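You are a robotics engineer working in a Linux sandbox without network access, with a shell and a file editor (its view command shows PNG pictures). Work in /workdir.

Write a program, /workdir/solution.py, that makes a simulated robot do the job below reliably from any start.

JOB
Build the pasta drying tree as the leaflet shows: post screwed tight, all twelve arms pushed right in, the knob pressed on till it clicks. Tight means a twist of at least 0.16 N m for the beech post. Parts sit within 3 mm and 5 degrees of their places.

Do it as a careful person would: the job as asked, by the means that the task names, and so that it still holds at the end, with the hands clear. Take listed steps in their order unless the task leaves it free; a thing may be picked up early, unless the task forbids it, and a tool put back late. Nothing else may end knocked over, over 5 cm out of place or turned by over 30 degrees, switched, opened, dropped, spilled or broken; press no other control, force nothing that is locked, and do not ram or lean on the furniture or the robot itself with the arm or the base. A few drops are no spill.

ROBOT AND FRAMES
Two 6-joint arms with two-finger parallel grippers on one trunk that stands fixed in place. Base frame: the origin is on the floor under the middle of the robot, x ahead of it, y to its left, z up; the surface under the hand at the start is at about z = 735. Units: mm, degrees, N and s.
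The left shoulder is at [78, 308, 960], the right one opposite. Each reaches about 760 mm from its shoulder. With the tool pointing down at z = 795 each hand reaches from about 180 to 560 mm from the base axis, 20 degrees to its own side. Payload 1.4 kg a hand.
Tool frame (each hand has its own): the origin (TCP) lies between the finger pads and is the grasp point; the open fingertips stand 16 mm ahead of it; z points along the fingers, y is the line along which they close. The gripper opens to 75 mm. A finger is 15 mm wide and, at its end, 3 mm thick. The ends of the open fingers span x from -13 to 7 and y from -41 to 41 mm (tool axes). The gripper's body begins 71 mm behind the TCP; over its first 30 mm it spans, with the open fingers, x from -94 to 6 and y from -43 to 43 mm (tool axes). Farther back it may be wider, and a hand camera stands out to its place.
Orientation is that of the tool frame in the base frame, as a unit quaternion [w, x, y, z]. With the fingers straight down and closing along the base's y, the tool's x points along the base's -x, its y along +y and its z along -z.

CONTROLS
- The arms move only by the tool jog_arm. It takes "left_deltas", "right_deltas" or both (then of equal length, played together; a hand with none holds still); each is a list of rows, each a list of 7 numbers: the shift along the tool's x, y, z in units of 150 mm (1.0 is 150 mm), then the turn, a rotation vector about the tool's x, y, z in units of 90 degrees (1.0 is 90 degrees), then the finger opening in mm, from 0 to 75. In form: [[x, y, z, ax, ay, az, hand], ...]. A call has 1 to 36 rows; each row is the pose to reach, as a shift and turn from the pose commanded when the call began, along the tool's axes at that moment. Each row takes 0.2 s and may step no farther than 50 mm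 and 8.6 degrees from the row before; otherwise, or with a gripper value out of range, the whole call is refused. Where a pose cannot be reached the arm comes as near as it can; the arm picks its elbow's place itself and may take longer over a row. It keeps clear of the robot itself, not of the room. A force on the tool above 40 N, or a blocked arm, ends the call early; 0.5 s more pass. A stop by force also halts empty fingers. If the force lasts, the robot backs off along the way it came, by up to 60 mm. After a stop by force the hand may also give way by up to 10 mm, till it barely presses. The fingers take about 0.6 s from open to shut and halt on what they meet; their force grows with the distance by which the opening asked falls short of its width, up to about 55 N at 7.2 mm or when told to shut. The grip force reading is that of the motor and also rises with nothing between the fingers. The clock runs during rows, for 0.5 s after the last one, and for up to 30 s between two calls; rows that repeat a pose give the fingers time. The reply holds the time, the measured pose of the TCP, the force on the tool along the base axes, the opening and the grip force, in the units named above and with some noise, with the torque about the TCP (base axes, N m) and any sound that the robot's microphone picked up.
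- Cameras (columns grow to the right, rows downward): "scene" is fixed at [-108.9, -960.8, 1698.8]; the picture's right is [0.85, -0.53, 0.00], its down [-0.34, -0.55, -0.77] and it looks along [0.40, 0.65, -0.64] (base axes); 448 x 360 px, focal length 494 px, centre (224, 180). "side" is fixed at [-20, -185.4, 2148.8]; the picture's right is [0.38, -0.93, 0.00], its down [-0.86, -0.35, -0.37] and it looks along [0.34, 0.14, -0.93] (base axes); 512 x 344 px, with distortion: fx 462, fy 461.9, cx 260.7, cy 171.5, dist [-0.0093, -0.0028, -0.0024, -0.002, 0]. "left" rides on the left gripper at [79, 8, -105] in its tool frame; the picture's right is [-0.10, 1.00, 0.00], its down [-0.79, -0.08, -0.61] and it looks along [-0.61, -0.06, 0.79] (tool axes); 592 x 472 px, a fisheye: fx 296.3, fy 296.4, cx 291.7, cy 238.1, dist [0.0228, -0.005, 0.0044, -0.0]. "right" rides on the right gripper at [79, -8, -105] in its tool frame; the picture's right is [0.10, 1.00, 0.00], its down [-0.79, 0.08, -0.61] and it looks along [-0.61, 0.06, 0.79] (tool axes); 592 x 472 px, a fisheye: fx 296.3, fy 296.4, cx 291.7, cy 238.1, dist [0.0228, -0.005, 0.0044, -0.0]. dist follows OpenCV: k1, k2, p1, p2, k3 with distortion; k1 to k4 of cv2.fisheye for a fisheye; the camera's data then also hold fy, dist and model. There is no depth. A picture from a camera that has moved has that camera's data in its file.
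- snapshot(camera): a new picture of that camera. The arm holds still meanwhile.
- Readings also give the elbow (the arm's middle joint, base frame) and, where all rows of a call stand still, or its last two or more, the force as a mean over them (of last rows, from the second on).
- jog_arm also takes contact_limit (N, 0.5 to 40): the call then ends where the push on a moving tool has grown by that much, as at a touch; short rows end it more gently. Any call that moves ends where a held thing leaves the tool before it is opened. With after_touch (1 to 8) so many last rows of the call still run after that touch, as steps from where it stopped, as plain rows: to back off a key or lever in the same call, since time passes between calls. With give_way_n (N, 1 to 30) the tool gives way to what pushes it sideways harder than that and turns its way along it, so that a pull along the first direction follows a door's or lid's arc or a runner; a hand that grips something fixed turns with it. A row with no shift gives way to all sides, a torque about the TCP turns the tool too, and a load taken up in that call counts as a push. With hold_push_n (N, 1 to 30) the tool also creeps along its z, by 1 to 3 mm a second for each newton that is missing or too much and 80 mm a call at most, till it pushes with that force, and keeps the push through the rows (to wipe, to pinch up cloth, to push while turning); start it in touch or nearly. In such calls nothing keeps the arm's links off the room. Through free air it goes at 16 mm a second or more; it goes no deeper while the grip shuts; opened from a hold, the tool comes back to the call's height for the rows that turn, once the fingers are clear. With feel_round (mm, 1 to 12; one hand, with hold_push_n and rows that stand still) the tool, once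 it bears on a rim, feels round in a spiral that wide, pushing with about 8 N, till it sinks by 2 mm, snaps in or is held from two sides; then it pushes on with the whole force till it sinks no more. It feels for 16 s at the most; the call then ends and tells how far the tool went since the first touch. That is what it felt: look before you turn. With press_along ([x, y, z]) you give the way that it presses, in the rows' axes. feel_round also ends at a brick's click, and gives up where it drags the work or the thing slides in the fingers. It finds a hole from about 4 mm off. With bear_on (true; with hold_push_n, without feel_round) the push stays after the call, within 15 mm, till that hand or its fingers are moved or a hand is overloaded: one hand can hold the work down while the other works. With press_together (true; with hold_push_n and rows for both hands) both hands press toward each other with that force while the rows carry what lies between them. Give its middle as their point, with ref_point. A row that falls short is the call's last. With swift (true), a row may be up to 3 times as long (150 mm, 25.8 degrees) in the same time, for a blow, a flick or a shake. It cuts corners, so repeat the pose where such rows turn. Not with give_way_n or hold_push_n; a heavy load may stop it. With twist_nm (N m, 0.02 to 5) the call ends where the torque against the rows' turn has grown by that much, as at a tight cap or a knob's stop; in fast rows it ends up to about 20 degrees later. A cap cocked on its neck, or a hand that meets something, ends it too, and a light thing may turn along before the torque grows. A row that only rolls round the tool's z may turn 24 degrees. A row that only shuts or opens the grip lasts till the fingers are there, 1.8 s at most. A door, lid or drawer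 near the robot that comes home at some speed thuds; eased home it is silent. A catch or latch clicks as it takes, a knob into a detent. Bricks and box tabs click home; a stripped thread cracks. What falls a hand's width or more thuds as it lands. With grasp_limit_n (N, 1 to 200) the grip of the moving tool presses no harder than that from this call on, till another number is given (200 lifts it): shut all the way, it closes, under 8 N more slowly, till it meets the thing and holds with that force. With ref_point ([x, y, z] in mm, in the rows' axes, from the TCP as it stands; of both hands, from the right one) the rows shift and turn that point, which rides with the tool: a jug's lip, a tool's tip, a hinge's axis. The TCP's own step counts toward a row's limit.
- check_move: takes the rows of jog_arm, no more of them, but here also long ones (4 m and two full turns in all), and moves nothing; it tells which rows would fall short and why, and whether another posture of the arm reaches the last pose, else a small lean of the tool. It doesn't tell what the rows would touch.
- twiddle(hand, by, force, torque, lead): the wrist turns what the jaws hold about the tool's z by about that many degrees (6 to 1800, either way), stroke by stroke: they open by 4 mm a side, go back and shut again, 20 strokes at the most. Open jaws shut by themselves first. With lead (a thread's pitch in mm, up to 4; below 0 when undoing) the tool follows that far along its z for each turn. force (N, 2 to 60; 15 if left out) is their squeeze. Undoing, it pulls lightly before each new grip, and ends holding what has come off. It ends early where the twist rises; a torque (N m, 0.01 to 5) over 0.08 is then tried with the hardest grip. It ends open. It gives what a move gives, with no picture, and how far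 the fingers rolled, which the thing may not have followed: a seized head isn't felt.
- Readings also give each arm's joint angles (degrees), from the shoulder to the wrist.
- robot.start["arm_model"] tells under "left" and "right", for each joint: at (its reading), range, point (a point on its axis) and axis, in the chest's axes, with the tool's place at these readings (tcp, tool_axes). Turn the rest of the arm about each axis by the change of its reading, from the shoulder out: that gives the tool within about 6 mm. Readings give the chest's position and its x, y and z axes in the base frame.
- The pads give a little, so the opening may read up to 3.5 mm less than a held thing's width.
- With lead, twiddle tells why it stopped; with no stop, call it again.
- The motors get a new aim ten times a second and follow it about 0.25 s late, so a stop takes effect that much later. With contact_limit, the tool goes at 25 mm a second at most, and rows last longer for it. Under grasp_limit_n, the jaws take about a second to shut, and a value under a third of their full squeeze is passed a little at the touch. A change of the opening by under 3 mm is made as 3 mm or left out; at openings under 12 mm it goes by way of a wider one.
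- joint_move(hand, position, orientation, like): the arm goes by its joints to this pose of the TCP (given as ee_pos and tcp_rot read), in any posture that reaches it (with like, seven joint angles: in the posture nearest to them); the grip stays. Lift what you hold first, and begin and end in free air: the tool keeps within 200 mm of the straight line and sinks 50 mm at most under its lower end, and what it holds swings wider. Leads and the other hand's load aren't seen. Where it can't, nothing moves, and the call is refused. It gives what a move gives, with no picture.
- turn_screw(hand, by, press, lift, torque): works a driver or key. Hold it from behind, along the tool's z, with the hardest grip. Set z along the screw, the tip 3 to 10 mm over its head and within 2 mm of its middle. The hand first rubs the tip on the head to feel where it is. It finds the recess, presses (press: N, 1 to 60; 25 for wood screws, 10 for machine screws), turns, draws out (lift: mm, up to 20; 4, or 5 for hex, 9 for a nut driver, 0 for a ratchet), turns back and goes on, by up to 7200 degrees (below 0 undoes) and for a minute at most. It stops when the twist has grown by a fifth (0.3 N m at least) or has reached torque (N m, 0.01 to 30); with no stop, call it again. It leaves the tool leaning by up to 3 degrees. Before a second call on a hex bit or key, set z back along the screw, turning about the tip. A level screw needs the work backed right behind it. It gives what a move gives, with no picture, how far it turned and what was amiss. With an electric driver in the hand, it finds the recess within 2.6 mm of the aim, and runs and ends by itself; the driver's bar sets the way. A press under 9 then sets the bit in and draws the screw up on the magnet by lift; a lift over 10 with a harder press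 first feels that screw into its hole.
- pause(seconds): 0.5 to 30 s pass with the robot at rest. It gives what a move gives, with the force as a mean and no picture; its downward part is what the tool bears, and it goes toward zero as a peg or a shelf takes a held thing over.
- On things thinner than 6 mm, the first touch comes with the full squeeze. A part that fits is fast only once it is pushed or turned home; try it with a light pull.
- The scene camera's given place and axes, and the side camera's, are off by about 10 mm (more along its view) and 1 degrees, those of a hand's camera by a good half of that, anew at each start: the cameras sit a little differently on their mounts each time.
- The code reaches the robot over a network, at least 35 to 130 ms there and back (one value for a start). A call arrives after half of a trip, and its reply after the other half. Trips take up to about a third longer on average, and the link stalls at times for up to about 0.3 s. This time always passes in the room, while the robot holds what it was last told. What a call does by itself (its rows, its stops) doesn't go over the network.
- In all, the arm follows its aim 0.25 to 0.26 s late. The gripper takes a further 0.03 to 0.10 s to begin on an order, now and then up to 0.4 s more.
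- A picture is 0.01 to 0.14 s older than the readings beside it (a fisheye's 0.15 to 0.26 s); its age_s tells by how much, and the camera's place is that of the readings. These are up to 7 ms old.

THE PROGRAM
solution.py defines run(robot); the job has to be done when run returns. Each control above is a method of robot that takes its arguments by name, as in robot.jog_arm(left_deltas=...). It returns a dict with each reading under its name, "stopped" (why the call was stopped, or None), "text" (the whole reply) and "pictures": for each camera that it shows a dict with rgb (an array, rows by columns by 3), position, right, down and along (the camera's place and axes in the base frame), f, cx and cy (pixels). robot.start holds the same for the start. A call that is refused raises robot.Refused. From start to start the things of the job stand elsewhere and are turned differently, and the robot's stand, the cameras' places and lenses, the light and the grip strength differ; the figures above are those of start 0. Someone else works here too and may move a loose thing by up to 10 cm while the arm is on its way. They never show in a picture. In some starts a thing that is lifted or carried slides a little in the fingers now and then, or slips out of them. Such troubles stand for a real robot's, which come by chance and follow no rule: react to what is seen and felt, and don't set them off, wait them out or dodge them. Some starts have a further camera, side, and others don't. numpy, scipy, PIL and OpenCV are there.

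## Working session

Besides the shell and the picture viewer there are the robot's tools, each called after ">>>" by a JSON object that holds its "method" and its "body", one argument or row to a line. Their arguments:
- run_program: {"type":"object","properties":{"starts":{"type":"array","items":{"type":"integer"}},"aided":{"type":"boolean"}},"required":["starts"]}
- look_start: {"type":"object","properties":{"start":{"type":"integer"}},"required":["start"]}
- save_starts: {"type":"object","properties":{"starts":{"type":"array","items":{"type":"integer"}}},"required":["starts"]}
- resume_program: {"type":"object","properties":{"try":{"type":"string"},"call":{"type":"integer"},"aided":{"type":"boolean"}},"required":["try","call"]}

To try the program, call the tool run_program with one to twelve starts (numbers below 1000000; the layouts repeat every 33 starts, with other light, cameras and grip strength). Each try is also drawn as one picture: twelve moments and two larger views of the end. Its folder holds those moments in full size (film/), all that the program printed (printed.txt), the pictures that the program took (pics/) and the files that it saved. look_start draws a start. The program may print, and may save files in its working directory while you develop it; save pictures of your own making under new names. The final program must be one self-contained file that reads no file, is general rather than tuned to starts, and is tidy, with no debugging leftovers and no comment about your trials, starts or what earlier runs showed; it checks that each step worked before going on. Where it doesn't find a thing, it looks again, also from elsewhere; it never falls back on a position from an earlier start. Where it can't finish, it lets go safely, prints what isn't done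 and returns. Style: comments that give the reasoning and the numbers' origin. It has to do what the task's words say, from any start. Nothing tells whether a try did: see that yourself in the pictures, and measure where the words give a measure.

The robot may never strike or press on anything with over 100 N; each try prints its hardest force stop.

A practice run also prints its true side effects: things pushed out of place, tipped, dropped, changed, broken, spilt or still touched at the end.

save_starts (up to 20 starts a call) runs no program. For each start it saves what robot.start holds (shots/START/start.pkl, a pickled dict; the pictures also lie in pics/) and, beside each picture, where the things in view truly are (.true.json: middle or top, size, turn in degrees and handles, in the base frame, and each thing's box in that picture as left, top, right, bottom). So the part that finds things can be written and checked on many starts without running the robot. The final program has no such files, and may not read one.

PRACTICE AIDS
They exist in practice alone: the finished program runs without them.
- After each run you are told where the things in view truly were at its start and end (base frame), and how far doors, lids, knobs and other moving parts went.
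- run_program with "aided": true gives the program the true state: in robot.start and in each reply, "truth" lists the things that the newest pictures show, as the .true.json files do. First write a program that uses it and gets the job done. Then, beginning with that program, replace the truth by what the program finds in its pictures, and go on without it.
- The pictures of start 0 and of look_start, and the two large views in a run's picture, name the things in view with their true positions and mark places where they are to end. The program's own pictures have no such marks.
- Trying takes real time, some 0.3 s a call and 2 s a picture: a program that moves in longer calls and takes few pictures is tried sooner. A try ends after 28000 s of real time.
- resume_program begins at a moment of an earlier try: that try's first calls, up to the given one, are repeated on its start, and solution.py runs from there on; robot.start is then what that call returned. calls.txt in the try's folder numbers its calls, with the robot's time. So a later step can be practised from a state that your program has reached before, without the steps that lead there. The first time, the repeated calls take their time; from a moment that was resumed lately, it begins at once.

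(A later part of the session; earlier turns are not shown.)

```bash
cd /workdir && sed -n 1,420p src/p2_vision.py
```

```text
# ---------------------------------------------------------------- shapes

Solid = namedtuple("Solid", "colour a b r")     # a cylinder from a to b, or a ball where a == b


def upright(colour, low, high, r):
    return Solid(colour, low * Z, high * Z, r)


def hole_frame(level, half):
    """In the post's frame: origin on the post's axis, z out of the hole, x down the post."""
    return along(heading(HOLE_TURN * level + 180 * half), HOLE_Z[level] * Z, -Z)


FOOT = [upright("marble", 0, FOOT_RIM, FOOT_R)]
POST = [upright("wood", 0, POST_H, POST_R), upright("wood", POST_H, POST_H + SPIGOT_H, SPIGOT_R)]
DOWEL = [upright("wood", 0, DOWEL_L, DOWEL_R)]
KNOB = [upright("red", 0, COLLAR_H, COLLAR_R), upright("red", BALL_Z, BALL_Z, BALL_R)]
RACK = [Solid("wood", np.array([-DOWEL_L / 2, y, 0]), np.array([DOWEL_L / 2, y, 0]), DOWEL_R)
        for y in RACK_PITCH * (np.arange(6) - 2.5)]
RACK_RAILS = [Solid(None, np.array([x, -112, -7]), np.array([x, 112, -7]), 7) for x in (-50, 50)]
STUD = [upright(None, FOOT_H, FOOT_H + STUD_H, STUD_R)]
TREE = POST + [upright("marble", -FOOT_H, FOOT_RIM - FOOT_H, FOOT_R)]   # in the post's frame
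HOLES = [(level, half) for level in range(6) for half in (0, 1)]

# Outline of the open +y finger in the tool frame, as the hand camera sees it: inner edge, outer edge.
FINGER_EDGES = (
    np.array([[4.0, 37.4, 16.2], [-5.3, 37.5, 16.4], [-10.6, 37.6, 10.8], [-18.5, 37.6, 1.7],
              [-36.5, 38.8, -18.6], [-55.3, 40.1, -39.4]]),
    np.array([[6.0, 40.6, 13.7], [6.0, 41.8, 6.6], [6.0, 43.2, -1.6], [6.3, 44.8, -11.1],
              [6.5, 47.2, -17.6], [6.8, 52.9, -32.0], [7.0, 58.0, -44.9]]))
FINGER_TIP = np.array([6.1, 38.8, 15.9])

# Points of an outline: where they are, the way the outline runs, the way off the thing, its colour.
Outline = namedtuple("Outline", "points tangents normals colours")
COLOURS = ("wood", "marble", "red", "dark")


def stretch(colour, points, tangents, normals, keep=slice(None)):
    full = [np.broadcast_to(v, points.shape)[keep] for v in (points, tangents, normals)]
    return Outline(*full, np.full(len(full[0]), COLOURS.index(colour)))


def solid_outline(solid, eye):
    """The outline of a solid seen from eye, with a point about every 4 pixels."""
    colour, a, b, r = solid
    step = to_segment(eye, a, b) / 75
    turn = np.linspace(0, 360, int(np.clip(2 * np.pi * r / step, 14, 90)), endpoint=False)
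    length, sight = norm(b - a), eye - a
    if length == 0:
        ring = heading(turn) @ along(sight)[:3, :3].T
        k = r / norm(sight)
        normals = k * unit(sight) + np.sqrt(1 - k * k) * ring
        return [stretch(colour, a + r * normals, np.cross(ring, sight), normals)]
    axis, found = (b - a) / length, []
    ring = heading(turn) @ along(axis)[:3, :3].T
    for end, outward in ((a, -axis), (b, axis)):
        sight = unit(eye - end - r * ring)
        face, side = sight @ outward, dot(sight, ring)
        on_outline = (face * side < 0) & (abs(side) > 0.25 * np.sqrt(1 - face ** 2))
        rim = end + r * ring - BEVEL * np.where((abs(side) > abs(face))[:, None], ring, outward)
        found.append(stretch(colour, rim, np.cross(axis, ring), ring + outward, on_outline))
    across = eye - a - axis * dot(eye - a, axis)
    k = r / norm(across)
    if k < 0.9:
        run = np.linspace(3, length - 3, int(np.clip(length / step, 2, 30)))[:, None] * axis
        for side in (1, -1):
            normal = k * unit(across) + side * np.sqrt(1 - k * k) * np.cross(axis, unit(across))
            found.append(stretch(colour, a + run + r * normal, axis, normal))
    return found


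def hole_outline(hole, eye):
    """The mouth of a hole in the post's round side, where it faces the eye."""
    down, side, out = hole_frame(*hole)[:3, :3].T
    c, s = heading(np.arange(0, 360, 22.5))[:, :2].T[..., None]
    facing = DOWEL_R * s * side + np.sqrt(POST_R ** 2 - (DOWEL_R * s) ** 2) * out
    points = HOLE_Z[hole[0]] * Z + DOWEL_R * c * down + facing
    return stretch("wood", points, c * side - s * down, -c * down - s * side,
                   dot(unit(facing), unit(eye - points)) > 0.4)


def finger_outline():
    found = []
    for mirror in ([1, 1, 1], [1, -1, 1]):
        for edge, way in zip(FINGER_EDGES, (-Y, Y)):
            run = np.diff(edge * mirror, axis=0)
            found += [stretch("dark", edge[:-1] * mirror + t * run, run, way * mirror)
                      for t in (0.17, 0.5, 0.83)]
        found.append(stretch("dark", np.tile(FINGER_TIP * mirror, (3, 1)), Y, X + Z))
    return found


def hidden(eye, points, solids, grow):
    """Which points lie behind or inside one of the solids, grown by so many mm."""
    if not solids:
        return np.zeros(len(points), bool)
    a, b, r = (np.array([s[i] for s in solids]) for i in (1, 2, 3))
    axis, length, start, ray = unit(b - a), norm(b - a), eye - a, points - eye
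    start_along, ray_along = dot(start, axis), ray @ axis.T + 1e-9
    A = dot(ray, ray)[:, None] - ray_along ** 2 + 1e-9
    B = ray @ start.T - ray_along * start_along
    root = B * B - A * (dot(start, start) - start_along ** 2 - (r + grow) ** 2)
    half = np.sqrt(np.maximum(root, 0))
    ends = np.where(length > 0, grow, 1.0)
    t0, t1 = (-ends - start_along) / ray_along, (length + ends - start_along) / ray_along
    enter = np.maximum(np.maximum((-B - half) / A, np.minimum(t0, t1)), 0)
    leave = np.minimum(np.minimum((-B + half) / A, np.maximum(t0, t1)), 1)
    return (leave > enter).any(1)


class Thing:
    """A rigid part. Its pose is in the base frame, or in the tool frame of the arm that holds it."""

    def __init__(self, name, solids, slot=None, frame_=(), width=0.0, weight=0.0):
        self.name, self.solids, self.slot = name, list(solids), slot
        self.width, self.weight = width, weight     # mm where it is gripped, and kg
        self.frame = list(frame_)               # solids to keep clear of, which pictures are not fitted to
        self.pose, self.holder, self.holes = None, None, []
        self.fast = False                       # whether it stays where it is when it is let go
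        self.freedom = np.ones(6)               # how it moves when it is disturbed

    def world(self):
        return self.holder.tool() @ self.pose if self.holder else self.pose

    def solids_at(self, pose, frames=False):
        return [Solid(s.colour, carry(pose, s.a), carry(pose, s.b), s.r)
                for s in self.solids + self.frame * frames]

    def outline(self, pose, eye, others=()):
        """The visible outline in the base frame; without solids the thing is the open fingers."""
        local = carry(inv(pose), eye)
        found = [part for s in self.solids for part in solid_outline(s, local)]
        found += [hole_outline(hole, local) for hole in self.holes]
        points, tangents, normals, colours = map(np.concatenate, zip(*(found or finger_outline())))
        keep = ~hidden(local, points, self.solids, -BEVEL)
        points = carry(pose, points)
        keep &= ~hidden(eye, points, others, 0.5)
        R = pose[:3, :3].T
        return Outline(points[keep], unit(tangents[keep]) @ R, unit(normals[keep]) @ R, colours[keep])


# ---------------------------------------------------------------- pictures

def sample(image, uv):
    uv = np.asarray(uv, np.float32)
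    if uv.size == 0:
        return np.zeros(uv.shape[:-1] + image.shape[2:], np.float32)
    values = cv2.remap(image, uv.reshape(len(uv), -1, 2), None, cv2.INTER_LINEAR)
    return values.reshape(uv.shape[:-1] + image.shape[2:])


class View:
    """One picture of a hand camera, with maps of how much each pixel looks like each material."""

    def __init__(self, arm, picture):
        self.arm, self.rgb = arm, np.asarray(picture["rgb"], np.float32)
        self.focal = np.array([picture["f"], picture["fy"]])
        self.centre, self.dist = np.array([picture["cx"], picture["cy"]]), picture["dist"]
        axes = np.column_stack([picture[k] for k in ("right", "down", "along")])
        self.q = arm.heed(frame(axes, picture["position"]) @ inv(arm.mount))
        self.classify()

    def classify(self):
        """Colours are taken relative to the table's green, which cancels cast and exposure."""
        r, g, b = cv2.split(np.log(cv2.GaussianBlur(self.rgb, (0, 0), 0.6) + 4))
        red, blue = r - g, b - g
        if self.arm.green is None:
            table = ((red + blue < -0.28) & (red < -0.04) & (blue < 0)) & (g > 3.5)
            self.arm.green = np.median([red[table], blue[table], g[table]], axis=1)
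        red, blue = red - self.arm.green[0], blue - self.arm.green[1]
        self.table = (ramp(abs(red + 0.02), 0.15, 0.11) * ramp(abs(blue), 0.13, 0.09)).astype(np.float32)
        sure = (abs(red) < 0.05) & (abs(blue) < 0.04)
        light = g - (np.median(g[sure]) if sure.mean() > 0.03 else self.arm.green[2])
        # Against the green, (red, blue) is (0.23, 0.13) for anything grey, (0.45, -0.15) for beech,
        # beyond (0.55, -0.2) and darker for the racks, and (1.3, 0) for the knob.
        grey = ramp(red - blue, 0.36, 0.26) * ramp(red + blue, 0.14, 0.24)
        wood = (ramp(red - blue, 0.3, 0.42) * ramp(red, 0.16, 0.26) * ramp(red, 0.85, 0.72)
                * ramp(light - 2.5 * (red - 0.5), -0.35, -0.1))
        self.maps = np.dstack([wood, grey * ramp(light, -0.7, -0.4), ramp(red + 0.5 * blue, 0.62, 0.8),
                               ramp(light, -0.1, -0.5)]).astype(np.float32)
        self.soft = cv2.GaussianBlur(self.maps, (0, 0), 2)
        self.light = light.astype(np.float32)
        # Left out: the black grippers, and the picture's border and dark corners.
        rows, columns = np.indices(g.shape)
        blind = (grey > 0.3) & (light < -0.3) | (light < -1.6)
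        blind = cv2.morphologyEx(blind.astype(np.uint8), cv2.MORPH_OPEN, np.ones((5, 5)))
        blind |= np.hypot(columns - self.centre[0], rows - self.centre[1]) > 1.08 * self.focal[0]
        self.clear = 1 - cv2.dilate(blind, np.ones((5, 5)), borderValue=1).astype(np.float32)

    def camera(self):
        return self.arm.camera(self.q)

    def project(self, camera, points):
        """Pixels of points in the base frame, by OpenCV's fisheye model."""
        local = (points - place(camera)) @ camera[:3, :3]
        off = norm(local[..., :2]) + 1e-9
        t = np.minimum(np.arctan2(off, local[..., 2]), 1.5)
        bent = t * np.polyval(list(self.dist[::-1]) + [1], t * t)
        return self.centre + self.focal * local[..., :2] * (bent / off)[..., None]

    def trace(self, camera, outline):
        """An outline's pixels, and its normals in the picture."""
        uv = self.project(camera, outline.points)
        run = unit(self.project(camera, outline.points + 0.1 * outline.tangents) - uv)
        normals = run[:, ::-1] * [1, -1]
        off = self.project(camera, outline.points + 0.1 * outline.normals) - uv
        return uv, normals * np.sign(dot(off, normals))[:, None]

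    def share(self, maps, uv, colours):
        """How much each pixel is of its point's colour; uv has one row for each point."""
        return sample(maps, uv)[np.arange(len(uv)), ..., colours]

    def edges(self, uv, normals, colours, reach):
        """How far along each normal the colour ends, to a fraction of a pixel, and whether it does."""
        steps = np.arange(-reach - 3, reach + 3.1, 0.5)
        line = uv[:, None] + steps[:, None] * normals[:, None]
        profile = cv2.GaussianBlur(sample(self.rgb, line), (7, 1), 1.2)
        slope = norm(profile[:, 2:] - profile[:, :-2])
        inside, light = self.share(self.maps, line, colours), sample(self.light, line)
        before, peak, after = slope[:, 3:-5], slope[:, 4:-4], slope[:, 5:-3]
        # Beech also ends at a step to something darker, the fingers at one to something lighter.
        drop = (light[:, :-10] - light[:, 10:]) * np.array([1, 0, 0, -1])[colours][:, None]
        ends = (inside[:, :-10] > 0.4) & ((inside[:, 10:] < 0.4) | (drop > 0.35))
        score = peak * (ends & (peak >= before) & (peak >= after) & (peak > 5))
        best = (score * np.exp(-0.5 * (steps[5:-5] / reach) ** 2)).argmax(1)
        a, b, c, found = (v[np.arange(len(uv)), best] for v in (before, peak, after, score))
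        return steps[5:-5][best] + 0.25 * (a - c) / np.minimum(a - 2 * b + c, -1e-6), found > 0

    def likeness(self, thing, pose):
        """Summed over the outline: the thing's colour just inside, less that just outside."""
        camera = self.camera()
        outline = thing.outline(pose, place(camera))
        uv, normals = self.trace(camera, outline)
        inner, outer = (self.share(self.soft, uv + k * normals, outline.colours) for k in (-2.5, 2.5))
        return (sample(self.clear, uv) * (inner - outer - 0.2)).sum()


# ---------------------------------------------------------------- estimation

# An arm's errors. Means and spreads are those found by fitting this model to pictures of the racks.
OFFSET, WANDER, SAG, BASE, MOUNT, BIAS = (slice(a, b) for a, b in
                                          ((0, 6), (6, 12), (12, 17), (17, 23), (23, 29), (29, 30)))
ERRORS = 30
WANDER_SPREAD = np.array([0.1, 0.08, 0.1, 0.15, 0.2, 0.2])
WANDER_RANGE = 40.0                             # joint travel over which the wander is forgotten
ERROR_MEAN = np.r_[0, 0.3, 0.1, np.zeros(9), 0.03, 0.03, 0.5, 0.9, -0.6, 0, 0, 0, 0, -1, np.zeros(8)]
ERROR_SPREAD = np.r_[0.7, 0.7, 0.6, 2.6, 1.8, 3.0,          # joint offsets
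                     WANDER_SPREAD,                         # what changes from posture to posture
                     0.03, 0.04, 0.2, 0.3, 0.5,             # sag of joints 2 to 6 per N m
                     20, 20, 20, 0.15, 0.3, 0.1,            # the shoulder's shift and tilt
                     3.5, 3.5, 7.0, 0.35, 0.35, 0.35,       # the camera's on its mount
                     0.3]                                   # pixels by which blur moves an edge
TRUE_AT = np.array([430.0, 300, 820])           # pointing down here, a hand's place reads true to 1 mm
GEAR_PLAY = np.array([0.09, 0.02, 0.0, 0.01, 0.03, 0.04])
PICTURE_SPREAD = np.array([0.15, 0.15, 0.15, 0.05, 0.05, 0.05, 0.12])   # anew with each picture
SURPRISE = 30.0                                 # squared deviations beyond which a fit is doubted
EDGE_SPREAD, EDGE_COUNT = 0.35, 40              # pixels; neighbours err alike, so few count in full


def lever(axes, points, centre):
    """Twists at centre (one a column) for a degree about each axis through its point."""
    return np.vstack([np.cross(axes, centre - points).T * RAD, axes.T])


def mover(pose, centre):
    """Twists at centre for shifts along, and turns about, the axes of a pose."""
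    axes = pose[:3, :3]
    return np.hstack([np.vstack([axes, np.zeros((3, 3))]), lever(axes.T, place(pose), centre)])


class Arm:
    """One arm: what it reads, what it was told, and where it truly is."""

    def __init__(self, name, slot):
        self.name, self.slot, self.side = name, slot, 1 if name == "left" else -1
        # The camera's nominal place on the tool, from the task text.
        mirror = np.array([1, self.side, 1])
        self.mount = along([-0.609, -0.0596, 0.791] * mirror, [79.1, 7.8, -104.5] * mirror,
                           [-0.0973, 0.9953, 0] * mirror * self.side)
        self.error, self.green, self.seen_at = ERROR_MEAN.copy(), None, np.zeros(6)
        self.read = self.q = self.told = self.force = self.torque = None
        self.width = self.grip = 75.0
        self.load = 0.0

    def heed(self, pose):
        """Takes a reading of the tool's pose. The links trail the motors by the gears' play."""
        self.read = joints_for(self.side, pose)
        self.q = np.clip(self.read if self.q is None else self.q, self.read - GEAR_PLAY, self.read + GEAR_PLAY)
        return self.q

    def memory(self, q):
        return np.exp(-norm(q - self.seen_at) / WANDER_RANGE)

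    def bend(self, q):
        """True joint angles less the read ones."""
        sag = np.r_[0, self.error[SAG]] * weight_torques(*chain(self.side, q), self.load)
        return self.error[OFFSET] + self.memory(q) * self.error[WANDER] + sag

    def base(self):
        shift, tilt = self.error[BASE].reshape(2, 3)
        return shifted(swung(frame(), SHOULDER * [1, self.side, 1], tilt), shift)

    def tool(self, q=None):
        q = self.q if q is None else q
        return self.base() @ chain(self.side, q + self.bend(q))[0]

    def camera(self, q=None):
        return self.tool(q) @ self.mount @ nudged(frame(), self.error[MOUNT])

    def reading_for(self, T):
        """The joint readings at which the tool truly is at T."""
        q = joints_for(self.side, inv(self.base()) @ T)
        return q - self.bend(q - self.bend(q))

    def rough_reading_for(self, T):
        """The same for many poses at once, without the sag."""
        return joints_for(self.side, inv(self.base()) @ T) - self.error[OFFSET]

    def influence(self, q, centre):
        """The tool's twist at centre for a unit of each error."""
        tool, points, axes = chain(self.side, q + self.bend(q))
        joints = lever(axes @ self.base()[:3, :3].T, carry(self.base(), points), centre)
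        S = np.zeros((6, ERRORS))
        S[:, OFFSET] = S[:, WANDER] = joints
        S[:, SAG] = (joints * weight_torques(tool, points, axes, self.load))[:, 1:]
        S[:, BASE] = mover(frame(p=SHOULDER * [1, self.side, 1]), centre)
        return S


class Tracker:
    """The Kalman filter over the arms' errors and the things' poses."""

    def __init__(self):
        self.arms = [Arm("left", 0), Arm("right", ERRORS)]
        self.things = []
        self.P = np.diag(np.tile(ERROR_SPREAD, 2) ** 2)
        self.random = np.random.default_rng(0)
        for arm in self.arms:
            at = TRUE_AT * [1, arm.side, 1]
            q, S = joints_for(arm.side, frame(TOOL_DOWN, at)), np.zeros((3, 2 * ERRORS))
            S[:, arm.slot:arm.slot + ERRORS] = arm.influence(q, at)[:3]
            S[:, arm.slot:arm.slot + ERRORS][:, WANDER] = 0
            gain = self.P @ S.T @ np.linalg.inv(S @ self.P @ S.T + np.eye(3))
            self.P -= gain @ S @ self.P
            self.correct(gain @ (at - place(arm.tool(q))))

    def add(self, name, solids, frame_=(), **sizes):
        thing = Thing(name, solids, len(self.P), frame_, **sizes)
        self.things.append(thing)
        self.P = np.pad(self.P, (0, 6))
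        return thing

    def put(self, thing, pose, spread, holder=None):
        """Gives a thing a new pose; spread is that of its shifts and turns in the base frame."""
        rows = slice(thing.slot, thing.slot + 6)
        self.P[rows] = self.P[:, rows] = 0
        thing.pose, thing.holder = (inv(holder.tool()) @ pose if holder else pose), holder
        thing.freedom = np.asarray(spread) / max(spread)
        self.loosen(thing, spread)

    def loosen(self, thing, spread, axes=np.eye(3)):
        """Allows for the thing having moved by about so much, along and about these axes."""
        if thing.holder:
            axes = thing.holder.tool()[:3, :3].T @ axes
        M = np.kron(np.eye(2), axes) * spread
        self.P[thing.slot:thing.slot + 6, thing.slot:thing.slot + 6] += M @ M.T

    def tie(self, thing, view):
        """A thing found in one picture shares that picture's errors in place and azimuth."""
        rows = slice(thing.slot, thing.slot + 6)
        S = self.influence(view, thing, place(thing.pose))[:6] * np.array([[1, 1, 0, 0, 0, 1]]).T
        S[:, rows] = 0
        F = np.eye(len(self.P))
        F[rows] -= S
        self.P = F @ self.P @ F.T

    def solids(self, without=(), frames=False):
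        return [s for t in self.things if t.pose is not None and t not in without
                for s in t.solids_at(t.world(), frames)]

    def drift(self, arm, q):
        """What a picture told about the wander fades as the joints move on."""
        kept = 0.97 * arm.memory(q)
        rows = arm.slot + np.arange(ERRORS)[WANDER]
        arm.error[WANDER] *= kept
        self.P[rows] *= kept
        self.P[:, rows] *= kept
        self.P[rows, rows] += (1 - kept ** 2) * WANDER_SPREAD ** 2
        arm.seen_at = q

    def influence(self, view, thing, centre):
        """How the states move a thing against the camera (six rows) and its edges (the seventh)."""
        arm, S = view.arm, np.zeros((7, len(self.P)))
        own = S[:, arm.slot:arm.slot + ERRORS]
        own[:6] -= arm.influence(view.q, centre)
        own[:6, MOUNT] -= mover(view.camera(), centre)
        own[6, BIAS] = thing.slot is not None
        axes = np.eye(3)
        if thing.holder:
            q = view.q if thing.holder is arm else thing.holder.q
            S[:6, thing.holder.slot:thing.holder.slot + ERRORS] += thing.holder.influence(q, centre)
            axes = thing.holder.tool(q)[:3, :3]
        if thing.slot is not None:
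            S[:6, thing.slot:thing.slot + 6] = np.kron(np.eye(2), axes)
        return S

    @staticmethod
    def pixel_moves(view, camera, points, centre):
        """How each point's pixel moves with a twist at centre: points x 2 x 6."""
        uv = view.project(camera, points)
        by_shift = np.stack([view.project(camera, points + 0.1 * e) - uv for e in (X, Y, Z)], -1) / 0.1
        return np.concatenate([by_shift, np.cross((points - centre)[:, None], by_shift) * RAD], -1)

    def search(self, view, camera, outline, centre, C):
        """Among twists drawn from the covariance C, the one that lays the outline best on its colour."""
        uv, normals = view.trace(camera, outline)
        J = self.pixel_moves(view, camera, outline.points, centre)
```

```bash
cd /workdir && sed -n 420,660p src/p2_vision.py; cat harness.py
```

```text
        J = self.pixel_moves(view, camera, outline.points, centre)
        root, best = np.linalg.cholesky(C), np.zeros(6)
        pixels = np.sqrt(np.median(((J @ root) ** 2).sum((1, 2))))
        scale = 1.4
        while scale * pixels > 1.5:
            draws = best + scale * self.random.normal(size=(500, 6)) * (np.arange(500) > 0)[:, None]
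            moved = uv[:, None] + np.swapaxes(J @ root @ draws.T, 1, 2)
            inner, outer = (view.share(view.soft, moved + k * normals[:, None], outline.colours)
                            for k in (-3, 3))
            best = draws[((inner - outer).mean(0) - 0.004 * dot(draws, draws)).argmax()]
            scale *= 0.45
        return root @ best

    def see(self, view, thing, least=0.5, doubt=True):
        """Fits a thing's outline to a picture and learns from it if at least that share fits.

        Returns the share that fits, or None where too little of the thing is in view.
        """
        arm, camera = view.arm, view.camera()
        pose = arm.tool(view.q) @ thing.pose if thing.holder is arm else thing.world()
        centre, eye = place(pose), place(camera)
        others = self.solids(without=[thing]) if thing.solids else []
        S = self.influence(view, thing, centre)
        C = S @ self.P @ S.T + np.diag(PICTURE_SPREAD ** 2 + np.r_[[norm(centre - eye) / 1000] * 3, 0, 0, 0, 0] ** 2)
        bias = arm.error[BIAS][0] if thing.solids else 0
        change = np.zeros(7)
        for reach in (None, 4, 3, 2, 2):
            outline = thing.outline(nudged(pose, change), eye, others)
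            uv, normals = view.trace(camera, outline)
            shown = sample(view.clear, uv - (2 if thing.solids else -5) * normals) > 0.9
            if thing.solids:
                shown &= sample(view.clear, uv + normals) > 0.9
            if shown.sum() < 14:
                return None
            outline, uv, normals = Outline(*(v[shown] for v in outline)), uv[shown], normals[shown]
            if reach is None:
                change[:6] = self.search(view, camera, outline, centre, C[:6, :6])
                continue
            offsets, found = view.edges(uv, normals, outline.colours, reach)
            moves = self.pixel_moves(view, camera, outline.points, centre + change[:3])
            J = np.c_[np.einsum("ni,nij->nj", normals, moves), np.ones(len(uv))]
            wanted = offsets - bias + J[:, :6] @ change[:6]
            for tolerance in (reach / 2, reach / 4, reach / 4):
                weights = found / (1 + ((wanted - J @ change) / tolerance) ** 2)
                weights *= min(1, EDGE_COUNT / (found.sum() + 1)) / EDGE_SPREAD ** 2
                H = J.T @ (J * weights[:, None])
                damp = np.linalg.inv(np.eye(7) + H @ C)
                pull = damp @ J.T @ (weights * wanted)
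                change = C @ pull
        fits = found & (abs(wanted - J @ change) < 1)
        blended = (view.share(view.maps, uv + 2.5 * normals, outline.colours) > 0.4) & ~found
        blended &= view.share(view.maps, uv - 2.5 * normals, outline.colours) > 0.4
        share = fits.sum() / max(14, len(uv) - 0.7 * blended.sum())
        dbg_see(view, thing, uv, fits, share, change, pull @ change, wanted - J @ change)  #D
        if pull @ change > SURPRISE:
            # Rather than bend the arms' model to it, suppose that the thing has moved.
            if not (doubt and thing.solids and share > 0.6):
                return 0.0
            self.loosen(thing, thing.freedom * (1 + norm(change[:3]) + norm(change[3:6])))
            return self.see(view, thing, least, doubt=False)
        if share >= least and fits.sum() >= 10:
            K = self.P @ S.T
            self.P -= K @ damp @ H @ K.T
            self.P = (self.P + self.P.T) / 2
            self.correct(K @ pull)
        return share

    def correct(self, change):
        for arm in self.arms:
            arm.error += change[arm.slot:arm.slot + ERRORS]
        for thing in self.things:
            if thing.pose is not None:
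                thing.pose = nudged(thing.pose, change[thing.slot:thing.slot + 6])

    def see_fingers(self, view):
        """The open fingers show how the camera sits on its mount."""
        fingers = Thing("fingers", [])
        fingers.pose, fingers.holder = frame(), view.arm
        return self.see(view, fingers)


# ---------------------------------------------------------------- finding things

CELL = 3.0                                      # the maps from above cover what the arms can reach
GRID = np.stack(np.meshgrid(np.arange(120, 780, CELL), np.arange(-690, 690, CELL), [0.0],
                            indexing="ij"), -1)[:, :, 0]


def from_above(views, height, known=()):
    """Maps of the colours, and of bare table, on a level plane, as seen past the known solids."""
    total, weight = 0, 1e-3
    for view in views:
        camera = view.camera()
        uv = view.project(camera, GRID + height * Z)
        slant = unit(place(camera) - GRID - height * Z)[..., 2]
        w = sample(view.clear, uv) * np.maximum(slant, 0) ** 2
        w *= ~hidden(place(camera), (GRID + height * Z).reshape(-1, 3), known, 2.5).reshape(w.shape)
        total = total + w[..., None] * np.dstack([sample(view.maps, uv), sample(view.table, uv)])
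        weight = weight + w
    return dict(zip(COLOURS + ("table",), np.moveaxis(np.float32(total / weight[..., None]), -1, 0)))


def patch(radius):
    """Offsets of the cells of a square patch."""
    steps = CELL * np.arange(-round(radius / CELL), round(radius / CELL) + 1)
    return np.stack(np.meshgrid(steps, steps, [0.0], indexing="ij"), -1)[:, :, 0]


def mean_over(image, mask):
    return cv2.filter2D(np.float32(image), -1, np.float32(mask / mask.sum()),
                        borderType=cv2.BORDER_CONSTANT)


def ring(inner, outer):
    return (norm(patch(outer)) >= inner) & (norm(patch(outer)) <= outer)


def peak(score):
    at = np.unravel_index(score.argmax(), score.shape)
    return score[at], GRID[at]


def find_bars(image, length, radius, offsets=(0,)):
    """Best match of parallel bars with nothing beside them: its score, middle and azimuth."""
    cells, best = patch(np.hypot(length / 2, max(offsets)) + 2 * radius + 8), (-1,)
    for angle in np.arange(-90, 90, 4):
        lengthwise, across, _ = np.moveaxis(cells @ spin(2, angle), -1, 0)
        off = abs(across[..., None] - np.array(offsets)).min(-1)
        bars = (abs(lengthwise) < length / 2) & (off < radius)
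        beside = (abs(lengthwise) < length / 2 + 14) & (off < radius + 14) & ~bars
        kernel = np.float32(bars / bars.sum() - beside / beside.sum())
        score, at = peak(cv2.filter2D(image, -1, kernel, borderType=cv2.BORDER_CONSTANT))
        best = max(best, (score, at, angle), key=lambda found: found[0])
    return best


def covered(solids, margin):
    """The cells under these solids."""
    return np.any([np.zeros(GRID.shape[:2], bool)] + [
        to_segment(GRID, s.a * [1, 1, 0], s.b * [1, 1, 0]) < s.r + margin for s in solids], 0)


def guess_rack(views, side):
    """The rack on one side, from the single picture that shows it best; and that picture."""
    found = []
    for view in views:
        wood = from_above([view], TABLE + RACK_H)["wood"] * (side * GRID[..., 1] > -30)
        found.append(find_bars(wood, DOWEL_L, DOWEL_R, [s.a[1] for s in RACK]) + (view,))
    score, at, angle, view = max(found, key=lambda f: f[0])
    dbg("rack", side, [round(f[0], 2) for f in found], at, angle)  #D
    return (frame(spin(2, angle), at + (TABLE + RACK_H) * Z) if score > 0.3 else None), view


def guess_foot(views):
    """A white disc with little white round it, which tells it from the leaflet and the floor."""
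    maps = from_above(views, TABLE + FOOT_RIM)
    around = ring(FOOT_R + 12, FOOT_R + 30)
    score, at = peak(mean_over(maps["marble"], ring(0, FOOT_R)) - mean_over(maps["marble"], around)
                     + 0.3 * mean_over(maps["table"], around))
    dbg("foot", score, at)  #D
    return [frame(p=at + TABLE * Z)] if score > 0.55 else []


def guess_knob(views):
    """Red on bare table (the leaflet has red on white); it stands or lies any way round."""
    maps = from_above(views, TABLE + BALL_R)
    score, at = peak(mean_over(maps["red"], ring(0, BALL_R))
                     * ramp(mean_over(maps["table"], ring(28, 46)), 0.1, 0.4))
    dbg("knob", score, at)  #D
    if score < 0.3:
        return []
    cells = maps["red"] * (norm(GRID - at) < 35)
    at = (GRID * cells[..., None]).sum((0, 1)) / cells.sum() + TABLE * Z
    sink = (BALL_R - COLLAR_R) / BALL_Z
    ways = [unit(heading(a) + sink * Z) for a in range(0, 360, 20)]
    return ([frame(p=at + step) for step in 2 * patch(3).reshape(-1, 3)]
            + [along(way, at + COLLAR_R * Z - 22 * way * [1, 1, 0]) for way in ways])


def guess_post(views, known):
    """A thick bar of beech that lies (at times propped up at one end), or stands on its holder."""
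    guesses, free = [], ~covered(known, 4)
    score, at, angle = find_bars(from_above(views, TABLE + POST_R + 4)["wood"] * free, POST_H, POST_R)
    dbg("post lying", score, at, angle)  #D
    if score > 0.3:
        for rise in (0, -0.045, 0.045, -0.09, 0.09):
            way = unit(heading(angle) + rise * Z)
            guesses.append(along(way, at + (TABLE + POST_R + abs(rise) * POST_H / 2) * Z - way * POST_H / 2))
    slices = [from_above(views, TABLE + h) for h in (40, 100, 160, 220)]
    score, at = peak(np.mean([mean_over(s["wood"], ring(0, POST_R - 4)) for s in slices], 0) * free)
    dbg("post standing", score, at)  #D
    if score > 0.4:
        guesses.append(frame(p=at + (TABLE + 12) * Z))
    return guesses


def guess_dowel(views, known):
    """A thin bar of beech that no known thing explains: on the table, on a rack, or aslant."""
    score, at, angle, height = max((find_bars(from_above(views, TABLE + h, known)["wood"], DOWEL_L, DOWEL_R) + (h,)
                                    for h in (DOWEL_R, RACK_H + 4)), key=lambda found: found[0])
    dbg("stray", score, at, angle, height)  #D
    ways = [unit(heading(angle + turn) + rise * Z) for turn in (-3, 0, 3) for rise in np.linspace(-0.24, 0.24, 9)]
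    return [along(way, at + (TABLE + h) * Z - way * DOWEL_L / 2 + aside * heading(angle + 90))
            for way in ways for h in (DOWEL_R, 14, RACK_H, 32) for aside in (-3, 0, 3)
            if h - abs(way[2]) * DOWEL_L / 2 > 2 and score > 0.2]


def veins(view, centre):
    """The marble's fine pattern on rings round the post, a column for every 2 degrees; 0 where hidden."""
    points = centre + np.arange(30, 69, 2)[:, None, None] * heading(np.arange(0, 360, 2))
    uv = view.project(view.camera(), points)
    shown = cv2.erode(np.float32(sample(view.soft, uv)[..., 1] > 0.6), np.ones((3, 5)))
    light = sample(view.light, uv) * shown
    around = cv2.blur(light, (15, 5)) / (cv2.blur(shown, (15, 5)) + 1e-6)
    return np.clip(light - around, -0.12, 0.12) * shown


def turn_between(before, after):
    """The angle by which one pattern of veins is turned against another."""
    match = np.fft.irfft((np.fft.rfft(before).conj() * np.fft.rfft(after)).sum(0))
    dbg("veins", wrap(2.0 * match.argmax()), match.max() / np.sqrt((before ** 2).sum() * (after ** 2).sum()), np.sort(match)[-12] / match.max(), match[0] / match.max())  #D
    return wrap(2.0 * match.argmax())


def turned_to_holes(views, pose, holes, may_flip):
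    """The post's pose turned about its axis, or end for end, to put the holes on the dark spots."""
    flip = frame(spin(0, 180), POST_H * Z)
    poses = np.array([pose @ end @ frame(spin(2, angle), slide * Z) for end in (frame(), flip)[:1 + may_flip]
                      for slide in (0, -4, 4) for angle in range(0, 360, 4)])
    ways = np.array([hole_frame(*hole)[:3, 2] for hole in holes])
    mouths = POST_R * ways + HOLE_Z[[level for level, _ in holes]][:, None] * Z
    score = 0
    for view in views:
        camera = view.camera()
        below, middle, above = (view.project(camera, carry(poses, mouths + dz * Z)) for dz in (-11, 0, 11))
        facing = dot(ways @ np.swapaxes(poses[:, :3, :3], 1, 2), unit(place(camera) - carry(poses, mouths)))
        darker = np.minimum(sample(view.light, below), sample(view.light, above)) - sample(view.light, middle)
        wood = np.minimum(sample(view.maps, below), sample(view.maps, above))[..., 0]
        score = score + (ramp(facing, 0.3, 0.6) * wood * (np.clip(darker, 0, 0.6) - 0.1)).sum(1)
    dbg("holes", score.max(), score.reshape(-1, 270).max(1))  #D
    return poses[score.argmax()], score.max()
"""harness.py exp=h.py starts.. : runs the job with perfect arms and no pictures, from recorded surveys (cached) or from the truth"""
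from fakebot import *
import traceback,time
from lay import truth
def from_truth(g,s):
    r=Plain(g,'/workdir/runs/011_start9'); g['DBG']['robot']=r; job=g['Job'](r); G=type('G',(),g); Z=G.Z
    for arm in job.arms: arm.told=arm.read=arm.q=G.SURVEY[3].copy()
    T=truth(s); clutter=G.GRID[...,0]<200
    for arm,rack in job.racks.items():
        d=[t for t in T if t['name']=='dowel arm' and t['centre'][1]*arm.side>0]; c=np.array([t['centre'] for t in d]); yaw=d[0]['yaw']; a=g['heading'](yaw+90)
        u=c@a; mid=c.mean(0)+a*((u.min()+u.max())/2-u.mean())
        if len(d)<6: mid=mid+a*arm.side*(190-np.ptp(u))/2
        job.put(rack,g['frame'](g['spin'](2,yaw),mid),g['flat'](1,1))
        for _,p,q,_ in rack.solids_at(rack.pose):
            job.dowels.append(job.add('dowel',G.DOWEL,width=12)); job.put(job.dowels[-1],g['along'](q-p,p,-Z),g['flat'](1,1))
        rack.solids=[]
    for t in T:
        c=np.array(t['centre'],float); tl=np.radians(t['tilt']); ax=g['heading'](t['yaw']-90)*np.sin(tl)+Z*np.cos(tl)
        if t['name']=='marble foot': job.put(job.foot,g['frame'](p=np.r_[c[:2],735]),np.ones(6))
        if t['name']=='beech post': job.put(job.post,g['along'](ax,c-125*ax),np.ones(6))
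        if t['name']=='red top knob': job.put(job.knob,g['along'](ax,c-22.5*ax),np.ones(6))
        if t['name']=='post holder': clutter|=g['norm'](G.GRID[...,:2]-c[:2])<42
    job.leaflet=g['distance_to'](G.GRID[...,0]>710); job.clutter=g['distance_to'](clutter|(G.GRID[...,0]>690)); job.spot=job.work_spot([job.knob,job.post])
    return job
def state(g,s,fresh=False):
    f=f'/tmp/rp/state{s}.bin'; g['DBG']['file']=None
    if not os.path.exists(f):
        D=[d for d in sorted(glob.glob(f'/workdir/runs/0*_start*')) if int(d.split('start')[1])%33==int(s) and os.path.exists(d+'/calls.jsonl') and d[14:17]>='007' and d[14:17]!='012' and len(glob.glob(d+'/pics/*.png'))>=12 and os.path.exists(d+'/dbg.txt') and open(d+'/dbg.txt').read(4).startswith(('[0]','[1]'))]
        if D:
            r=Plain(g,D[-1]); g['DBG']['robot']=r; job=g['Job'](r); job.survey()
        else: job=from_truth(g,int(s))
        g['DBG']['n']=s; CK(job,'x'); os.rename(f'ck_{s}_x.bin',f)
    g['DBG']['robot']=None
    return g['restore'](open(f,'rb').read())
def perfect(g,job):
    J=g['Job']; job.t=0; job.pics=0; job.robot=type('R',(),dict(snapshot=lambda s,camera:0))()
    where=lambda:[f.name for f in traceback.extract_stack()[-5:-2]]
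    def play(self,moves,**o):
        moves={a:r for a,r in moves.items() if r}
        if not moves: return True
        n=max(map(len,moves.values())); self.t+=.2*n+.7
        for arm,rows in moves.items():
            Q=np.array([q for q,_ in rows]); lee=g['leeway'](Q).min(); own=self.own_room(arm,Q,self.hand_balls(arm)).min()
            if lee<0: g['dbg']('WARN leeway',lee,arm.name,where(),Q[g['leeway'](Q).argmin()].round())
            if own<-3: g['dbg']('WARN body',own,arm.name,where())
            arm.told,arm.grip=rows[-1]; arm.read=arm.q=arm.told; arm.width=arm.grip or (43 if 'grasp_limit_n' in o else arm.width); arm.torque=arm.force=np.zeros(3)
            if where()[-1]=='mount_post' and len(rows)==5: arm.read=arm.q=rows[0][0]
        self.sounds=['click']; return True
    def picture(self,arm): self.pics+=1; return type('V',(),dict(arm=arm,q=arm.q))
    take=J.take
    def take2(self,picks,*a,**k):
        def squeeze(o,**k):
            for arm in o: arm.grip=0; arm.width=picks[arm][0].width-1
        self.squeeze=squeeze; take(self,picks,*a,**k); del self.squeeze
    g['veins']=lambda *a:0; g['turn_between']=lambda *a:-50
    def find_holes(self,v): self.tree.holes=list(g['HOLES']); return True
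    job.__class__=type('P',(J,),dict(play=play,picture=picture,see=lambda *a,**k:1,take=take2,find_holes=find_holes))
if __name__=='__main__':
    A=[a for a in sys.argv[1:] if '=' in a]; g=load(None,A); os.makedirs('/tmp/rp',exist_ok=True); os.chdir('/tmp/rp'); CK=g['checkpoint']; g['checkpoint']=lambda *a:None
    for s in [a for a in sys.argv[1:] if '=' not in a]:
        try:
            job=state(g,s); perfect(g,job); g['DBG']['file']=sys.stdout; g['DBG']['n']=s; t0=time.time()
            g['dry'](job)
        except Exception as e: print(s,'FAIL',repr(e),[f.name for f in traceback.extract_tb(e.__traceback__)][2:],getattr(job,'level',None) if 'job' in dir() else '') if type(e).__name__=='Mishap' else (traceback.print_exc(-3),sys.exit())
        print(s,'robot s',round(job.t),'pics',job.pics,'cpu',round(time.time()-t0,1),flush=True)
```

```bash
cd /workdir && cat > h2.py <<'EOF'
def dry(job):
    for arm in job.arms:
        for d in job.dowels:
            if arm.side*d.pose[1,3]<0: continue
            for pose in [d.pose, d.pose @ END_FOR_END]:
                pose = along(pose[:3, 2], place(pose), -Z)
                tools=pose @ DOWEL_GRASPS
                q=arm.rough_reading_for(tools)
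                print(arm.name, place(pose).round(), pose[:3,2].round(2), place(tools[0]).round(), tools[0][:3,2].round(2), leeway(q).round()[:4], job.clearance(arm,q,[d],30,False,(),True).round(1), job.ease(arm,tools,[d],30,(0,HOVER)).round()[:4])
EOF
./hh.sh h2.py 9
```

```text
left [455. 156. 756.] [ 0.99  0.11 -0.  ] [561. 167. 759.] [-0.54 -0.06 -0.84] [-109. -109. -109. -109.] [34.4 32.8 46.5 44.7 34.8 33.2 46.9 45.1] [-inf -inf -inf -inf]
left [604. 172. 756.] [-0.99 -0.11  0.  ] [499. 160. 760.] [ 0.54  0.06 -0.84] [-30. -30. -30. -30.] [-21.3 -15.1 -15.   -8.4 -17.3 -13.7 -12.   -6.9] [-inf -inf -inf -inf]
left [447. 192. 757.] [ 0.99  0.13 -0.  ] [553. 205. 760.] [-0.54 -0.07 -0.84] [-109. -109. -109. -109.] [30.5 28.9 42.7 40.8 30.8 29.3 42.9 41.1] [-inf -inf -inf -inf]
left [596. 211. 757.] [-0.99 -0.13  0.  ] [491. 197. 760.] [ 0.54  0.07 -0.84] [-34. -34. -34. -34.] [-15.4  -8.6  -6.3  -0.7 -13.9  -8.4  -4.8   1.4] [-inf -inf -inf -inf]
left [442. 229. 757.] [ 0.99  0.13 -0.  ] [547. 243. 760.] [-0.54 -0.07 -0.84] [-109. -109. -109. -109.] [26.4 24.8 38.6 36.7 26.7 25.1 38.8 36.9] [-inf -inf -inf -inf]
left [591. 249. 757.] [-0.99 -0.13  0.  ] [486. 235. 760.] [ 0.54  0.07 -0.84] [-40. -39. -39. -39.] [-8.4 -3.  -4.4 -1.1 -9.  -2.3 -0.2  4.1] [-inf -inf -inf -inf]
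left [437. 267. 757.] [0.99 0.13 0.  ] [542. 281. 760.] [-0.54 -0.07 -0.84] [-109. -109. -109. -109.] [23.1 21.5 35.3 33.4 23.2 21.6 35.4 33.5] [-inf -inf -inf -inf]
left [586. 286. 757.] [-0.99 -0.13 -0.  ] [481. 273. 760.] [ 0.54  0.07 -0.84] [-46. -45. -45. -45.] [-4.6 -3.  -4.5 -1.  -3.3  2.6 -0.1  4. ] [-inf -inf -inf -inf]
left [428. 342. 757.] [ 0.99  0.13 -0.01] [534. 357. 760.] [-0.54 -0.07 -0.84] [-109. -109. -109. -109.] [18.8 17.3 30.9 29.  18.9 17.3 30.9 29. ] [-inf -inf -inf -inf]
left [577. 362. 756.] [-0.99 -0.13  0.01] [472. 348. 760.] [ 0.54  0.07 -0.84] [-58. -58. -58. -58.] [-3.7 -2.6 -3.6 -0.7 -3.7  3.2 -0.4  4.7] [-inf -inf -inf -inf]
left [428. 343. 758.] [ 0.99  0.13 -0.01] [533. 357. 760.] [-0.55 -0.07 -0.83] [-109. -109. -109. -109.] [18.4 16.8 30.4 28.5 18.4 16.8 30.4 28.5] [-inf -inf -inf -inf]
left [576. 363. 756.] [-0.99 -0.13  0.01] [471. 349. 761.] [ 0.53  0.07 -0.84] [-58. -58. -58. -58.] [-4.1 -2.4 -3.9 -0.4 -3.1  3.1  0.2  4.6] [-inf -inf -inf -inf]
right [ 372. -456.  756.] [ 0.98 -0.2   0.  ] [ 476. -477.  760.] [-0.53  0.11 -0.84] [-110. -110. -110. -110.] [21.  19.3 32.8 30.8 21.2 19.5 32.9 30.9] [-inf -inf -inf -inf]
right [ 519. -486.  757.] [-0.98  0.2  -0.  ] [ 415. -465.  760.] [ 0.54 -0.11 -0.84] [-46. -46. -46. -46.] [-5.6 -3.7 -5.5 -1.7 -4.  -0.4 -4.   0.2] [-inf -inf -inf -inf]
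right [ 380. -419.  757.] [ 0.98 -0.2   0.  ] [ 484. -440.  761.] [-0.53  0.11 -0.84] [-110. -110. -110. -110.] [18.8 17.2 30.6 28.7 18.9 17.2 30.7 28.7] [-inf -inf -inf -inf]
right [ 527. -449.  758.] [-0.98  0.2  -0.  ] [ 423. -427.  760.] [ 0.54 -0.11 -0.84] [-53. -53. -53. -53.] [-4.8 -2.8 -4.5 -0.8 -2.8  2.6  0.3  4.1] [-inf -inf -inf -inf]
right [ 387. -382.  757.] [ 0.98 -0.2   0.  ] [ 491. -402.  760.] [-0.53  0.11 -0.84] [-110. -110. -110. -110.] [18.  16.3 29.8 27.8 18.  16.3 29.8 27.7] [-inf -inf -inf -inf]
right [ 534. -411.  757.] [-0.98  0.2  -0.  ] [ 430. -390.  760.] [ 0.54 -0.11 -0.84] [-61. -61. -61. -61.] [-5.  -3.  -4.8 -1.  -2.9  2.3  0.2  3.8] [-inf -inf -inf -inf]
right [ 395. -344.  757.] [ 0.98 -0.2   0.  ] [ 499. -365.  760.] [-0.53  0.11 -0.84] [-110. -110. -110. -110.] [18.6 17.  30.4 28.4 18.7 17.  30.4 28.4] [-inf -inf -inf -inf]
right [ 542. -374.  757.] [-0.98  0.2  -0.  ] [ 438. -353.  760.] [ 0.53 -0.11 -0.84] [-56. -56. -56. -56.] [-4.9 -3.  -4.7 -1.  -3.   2.4  0.1  3.9] [-inf -inf -inf -inf]
right [ 403. -307.  756.] [ 0.98 -0.2   0.  ] [ 507. -328.  760.] [-0.53  0.11 -0.84] [-110. -110. -110. -110.] [21.  19.3 32.7 30.7 21.1 19.4 32.8 30.8] [-inf -inf -inf -inf]
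right [ 550. -337.  757.] [-0.98  0.2  -0.  ] [ 446. -316.  760.] [ 0.54 -0.11 -0.84] [-49. -49. -49. -49.] [-4.8 -3.3 -4.7 -1.3 -3.4  2.3 -0.3  3.8] [-inf -inf -inf -inf]
right [ 410. -270.  757.] [ 0.98 -0.2  -0.  ] [ 514. -291.  760.] [-0.54  0.11 -0.84] [-110. -110. -110. -110.] [24.  22.4 35.6 33.7 24.2 22.6 35.8 33.8] [-inf -inf -inf -inf]
right [ 557. -299.  756.] [-0.98  0.2   0.  ] [ 453. -278.  760.] [ 0.53 -0.11 -0.84] [-42. -42. -42. -41.] [-4.7 -3.1 -4.6 -1.1 -3.2  2.5 -0.   3.9] [-inf -inf -inf -inf]
9 robot s 0 pics 0 cpu 0.0
```

```bash
cd /workdir && sed -i 's/DOWEL_GRASPS = rod_grasps(\[0\], (104, 95), (33, 27), (4, 12))/DOWEL_GRASPS = rod_grasps([0], (104, 95), (33, 27), (4, 12), [180])/' src/p5_post.py && python3 -c "
from lay import truth
for t in truth(9): print(t['name'],t['centre'],t['yaw'],t['tilt'])
"; ls runs | tail -30; cat replay.py fakebot.py
```

```text
marble foot [627.0, 13.0, 752.0] -5.0 0
dowel arm [502.0, 352.0, 757.0] 7.0 0
dowel arm [507.0, 314.0, 757.0] 7.0 0
dowel arm [512.0, 276.0, 757.0] 7.0 0
dowel arm [517.0, 239.0, 757.0] 7.0 0
dowel arm [522.0, 201.0, 757.0] 7.0 0
dowel arm [529.0, 164.0, 757.0] 7.0 0
dowel arm [485.0, -284.0, 757.0] -11.0 0
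dowel arm [478.0, -321.0, 757.0] -11.0 0
dowel arm [471.0, -358.0, 757.0] -11.0 0
dowel arm [463.0, -395.0, 757.0] -11.0 0
dowel arm [456.0, -433.0, 757.0] -11.0 0
dowel arm [448.0, -470.0, 757.0] -11.0 0
beech post [461.0, 110.0, 757.0] 46.0 90
red top knob [397.0, -198.0, 751.0] 49.0 88
arm holder [467.0, -377.0, 746.0] -101.0 0
007_start15
007_start22
007_start28
007_start29
007_start3
007_start32
007_start5
007_start8
007_start9
008_start3
008_start5
008_start6
009_start1
009_start22
009_start28
009_start29
009_start3
009_start9
010_start22
010_start3
010_start5
010_start6
011_start14
011_start3
011_start5
011_start6
011_start8
011_start9
012_start3
012_start6
"""replay.py rundir [exp=..] [ck=..]: runs the current sources on a try's recorded replies (draws the fits into v/)"""
import sys,json,glob,subprocess,os,numpy as np,cv2
from PIL import Image
def load(d,extra=()):
    f=f'/tmp/dev_sol{os.getpid()}.py'
    subprocess.run(['python3','/workdir/build.py','out='+f,*extra],check=True)
    g={'__name__':'sol'}; exec(compile(open(f).read(),f,'exec'),g); return g
class Done(BaseException): pass
class Fake:
    class Refused(Exception): pass
    def __init__(s,d,first=0):
        s.L=[json.loads(l) for l in open(d+'/calls.jsonl')]; s.P={}
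        for f in sorted(glob.glob(d+'/pics/*t.json')): s.P.setdefault(tuple(json.load(open(f))['position']),[]).append(f[:-5]+'.png')
        s.start=s.L[0]['r']; s.L=[l for l in s.L[1:] if l['n']>first]
    def __getattr__(s,name):
        if name.startswith('__'): raise AttributeError(name)
        def call(**kw):
            if not s.L or s.L[0]['name']!=name: raise Done(f'{name} vs {s.L[0]["name"] if s.L else None}')
            r=s.L.pop(0)['r']
            for c,p in r.get('pictures',{}).items():
                fs=s.P[tuple(p['position'])]; p['rgb']=np.array(Image.open(fs.pop(0) if len(fs)>1 else fs[0]).convert('RGB'))
            return r
        return call
def drawer(g,tag=''):
    D={}
    def draw(v,t,uv,fits):
        n=getattr(v,'n',None) or g['DBG']['n']; v.n=n
        if n not in D: D[n]=cv2.resize(v.rgb.astype(np.uint8),None,fx=2,fy=2,interpolation=cv2.INTER_CUBIC)
        for q,f in zip(uv,fits): cv2.circle(D[n],tuple((q*2+.5).round().astype(int)),1,(0,60,255) if f else (255,0,255),-1)
    g['DBG']['draw']=draw
    return lambda:[Image.fromarray(im).save(f'/workdir/v/r{tag}{n}.png') for n,im in D.items()]
if __name__=='__main__':
    d=os.path.abspath(glob.glob(sys.argv[1])[0]); g=load(d,sys.argv[2:]); os.makedirs('/tmp/rp',exist_ok=True); os.chdir('/tmp/rp'); save=drawer(g)
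    try: g['run'](Fake(d,g.get('FIRST_CALL',0)))
    except Done as e: print('replay ended:',e)
    save()
"""plans on recorded survey pictures with a perfect arm, to catch plain errors"""
from replay import *
import pickle
class Plain:
    class Refused(Exception): pass
    def __init__(s,g,d):
        s.g=g; s.start=json.loads(open(d+'/calls.jsonl').readline())['r']; s.start['pictures']={}; s.F=sorted(glob.glob(d+'/pics/*.png'))[4:12]; s.t=0; s.T={}; s.w={'left':75,'right':75}
        for h in s.w: w=s.start[h+'_tcp_rot']; s.T[h]=g['frame'](g['Rotation'].from_quat(w[1:]+w[:1]).as_matrix(),s.start[h+'_ee_pos'])
    def snapshot(s,camera):
        if not s.F: raise Done('no more pictures')
        f=s.F.pop(0); p=json.load(open(f[:-4]+'.json')); p['rgb']=np.array(Image.open(f).convert('RGB')); return dict(pictures={camera:p})
    def jog_arm(s,**kw):
        g=s.g; r=dict(stopped=None)
        for h in s.w:
            if h+'_deltas' in kw:
                x=np.array(kw[h+'_deltas'][-1]); s.T[h]=s.T[h]@g['frame'](g['rot'](x[3:6]*90),x[:3]*150); s.w[h]=x[6]; n=len(kw[h+'_deltas'])
            q=g['Rotation'].from_matrix(s.T[h][:3,:3]).as_quat(); r.update({h+'_ee_pos':s.T[h][:3,3].tolist(),h+'_tcp_rot':[q[3],*q[:3]],h+'_gripper_width':s.w[h],h+'_force':[0,0,0],h+'_wrist_torque':[0,0,0]})
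        s.t+=.2*n+.5; r['time_s']=s.t; return r
if __name__=='__main__':
    g=load(None); os.makedirs('/tmp/rp',exist_ok=True); os.chdir('/tmp/rp')
    for s in sys.argv[1:]:
        try: g['run'](Plain(g,f'/workdir/runs/007_start{s}'))
        except Done as e: pass
        os.system(f"echo {s}; grep -v '  see' dbg.txt | grep -E 'plan|route|Error' | cut -c1-200; tail -1 dbg.txt | cut -c1-150")
```

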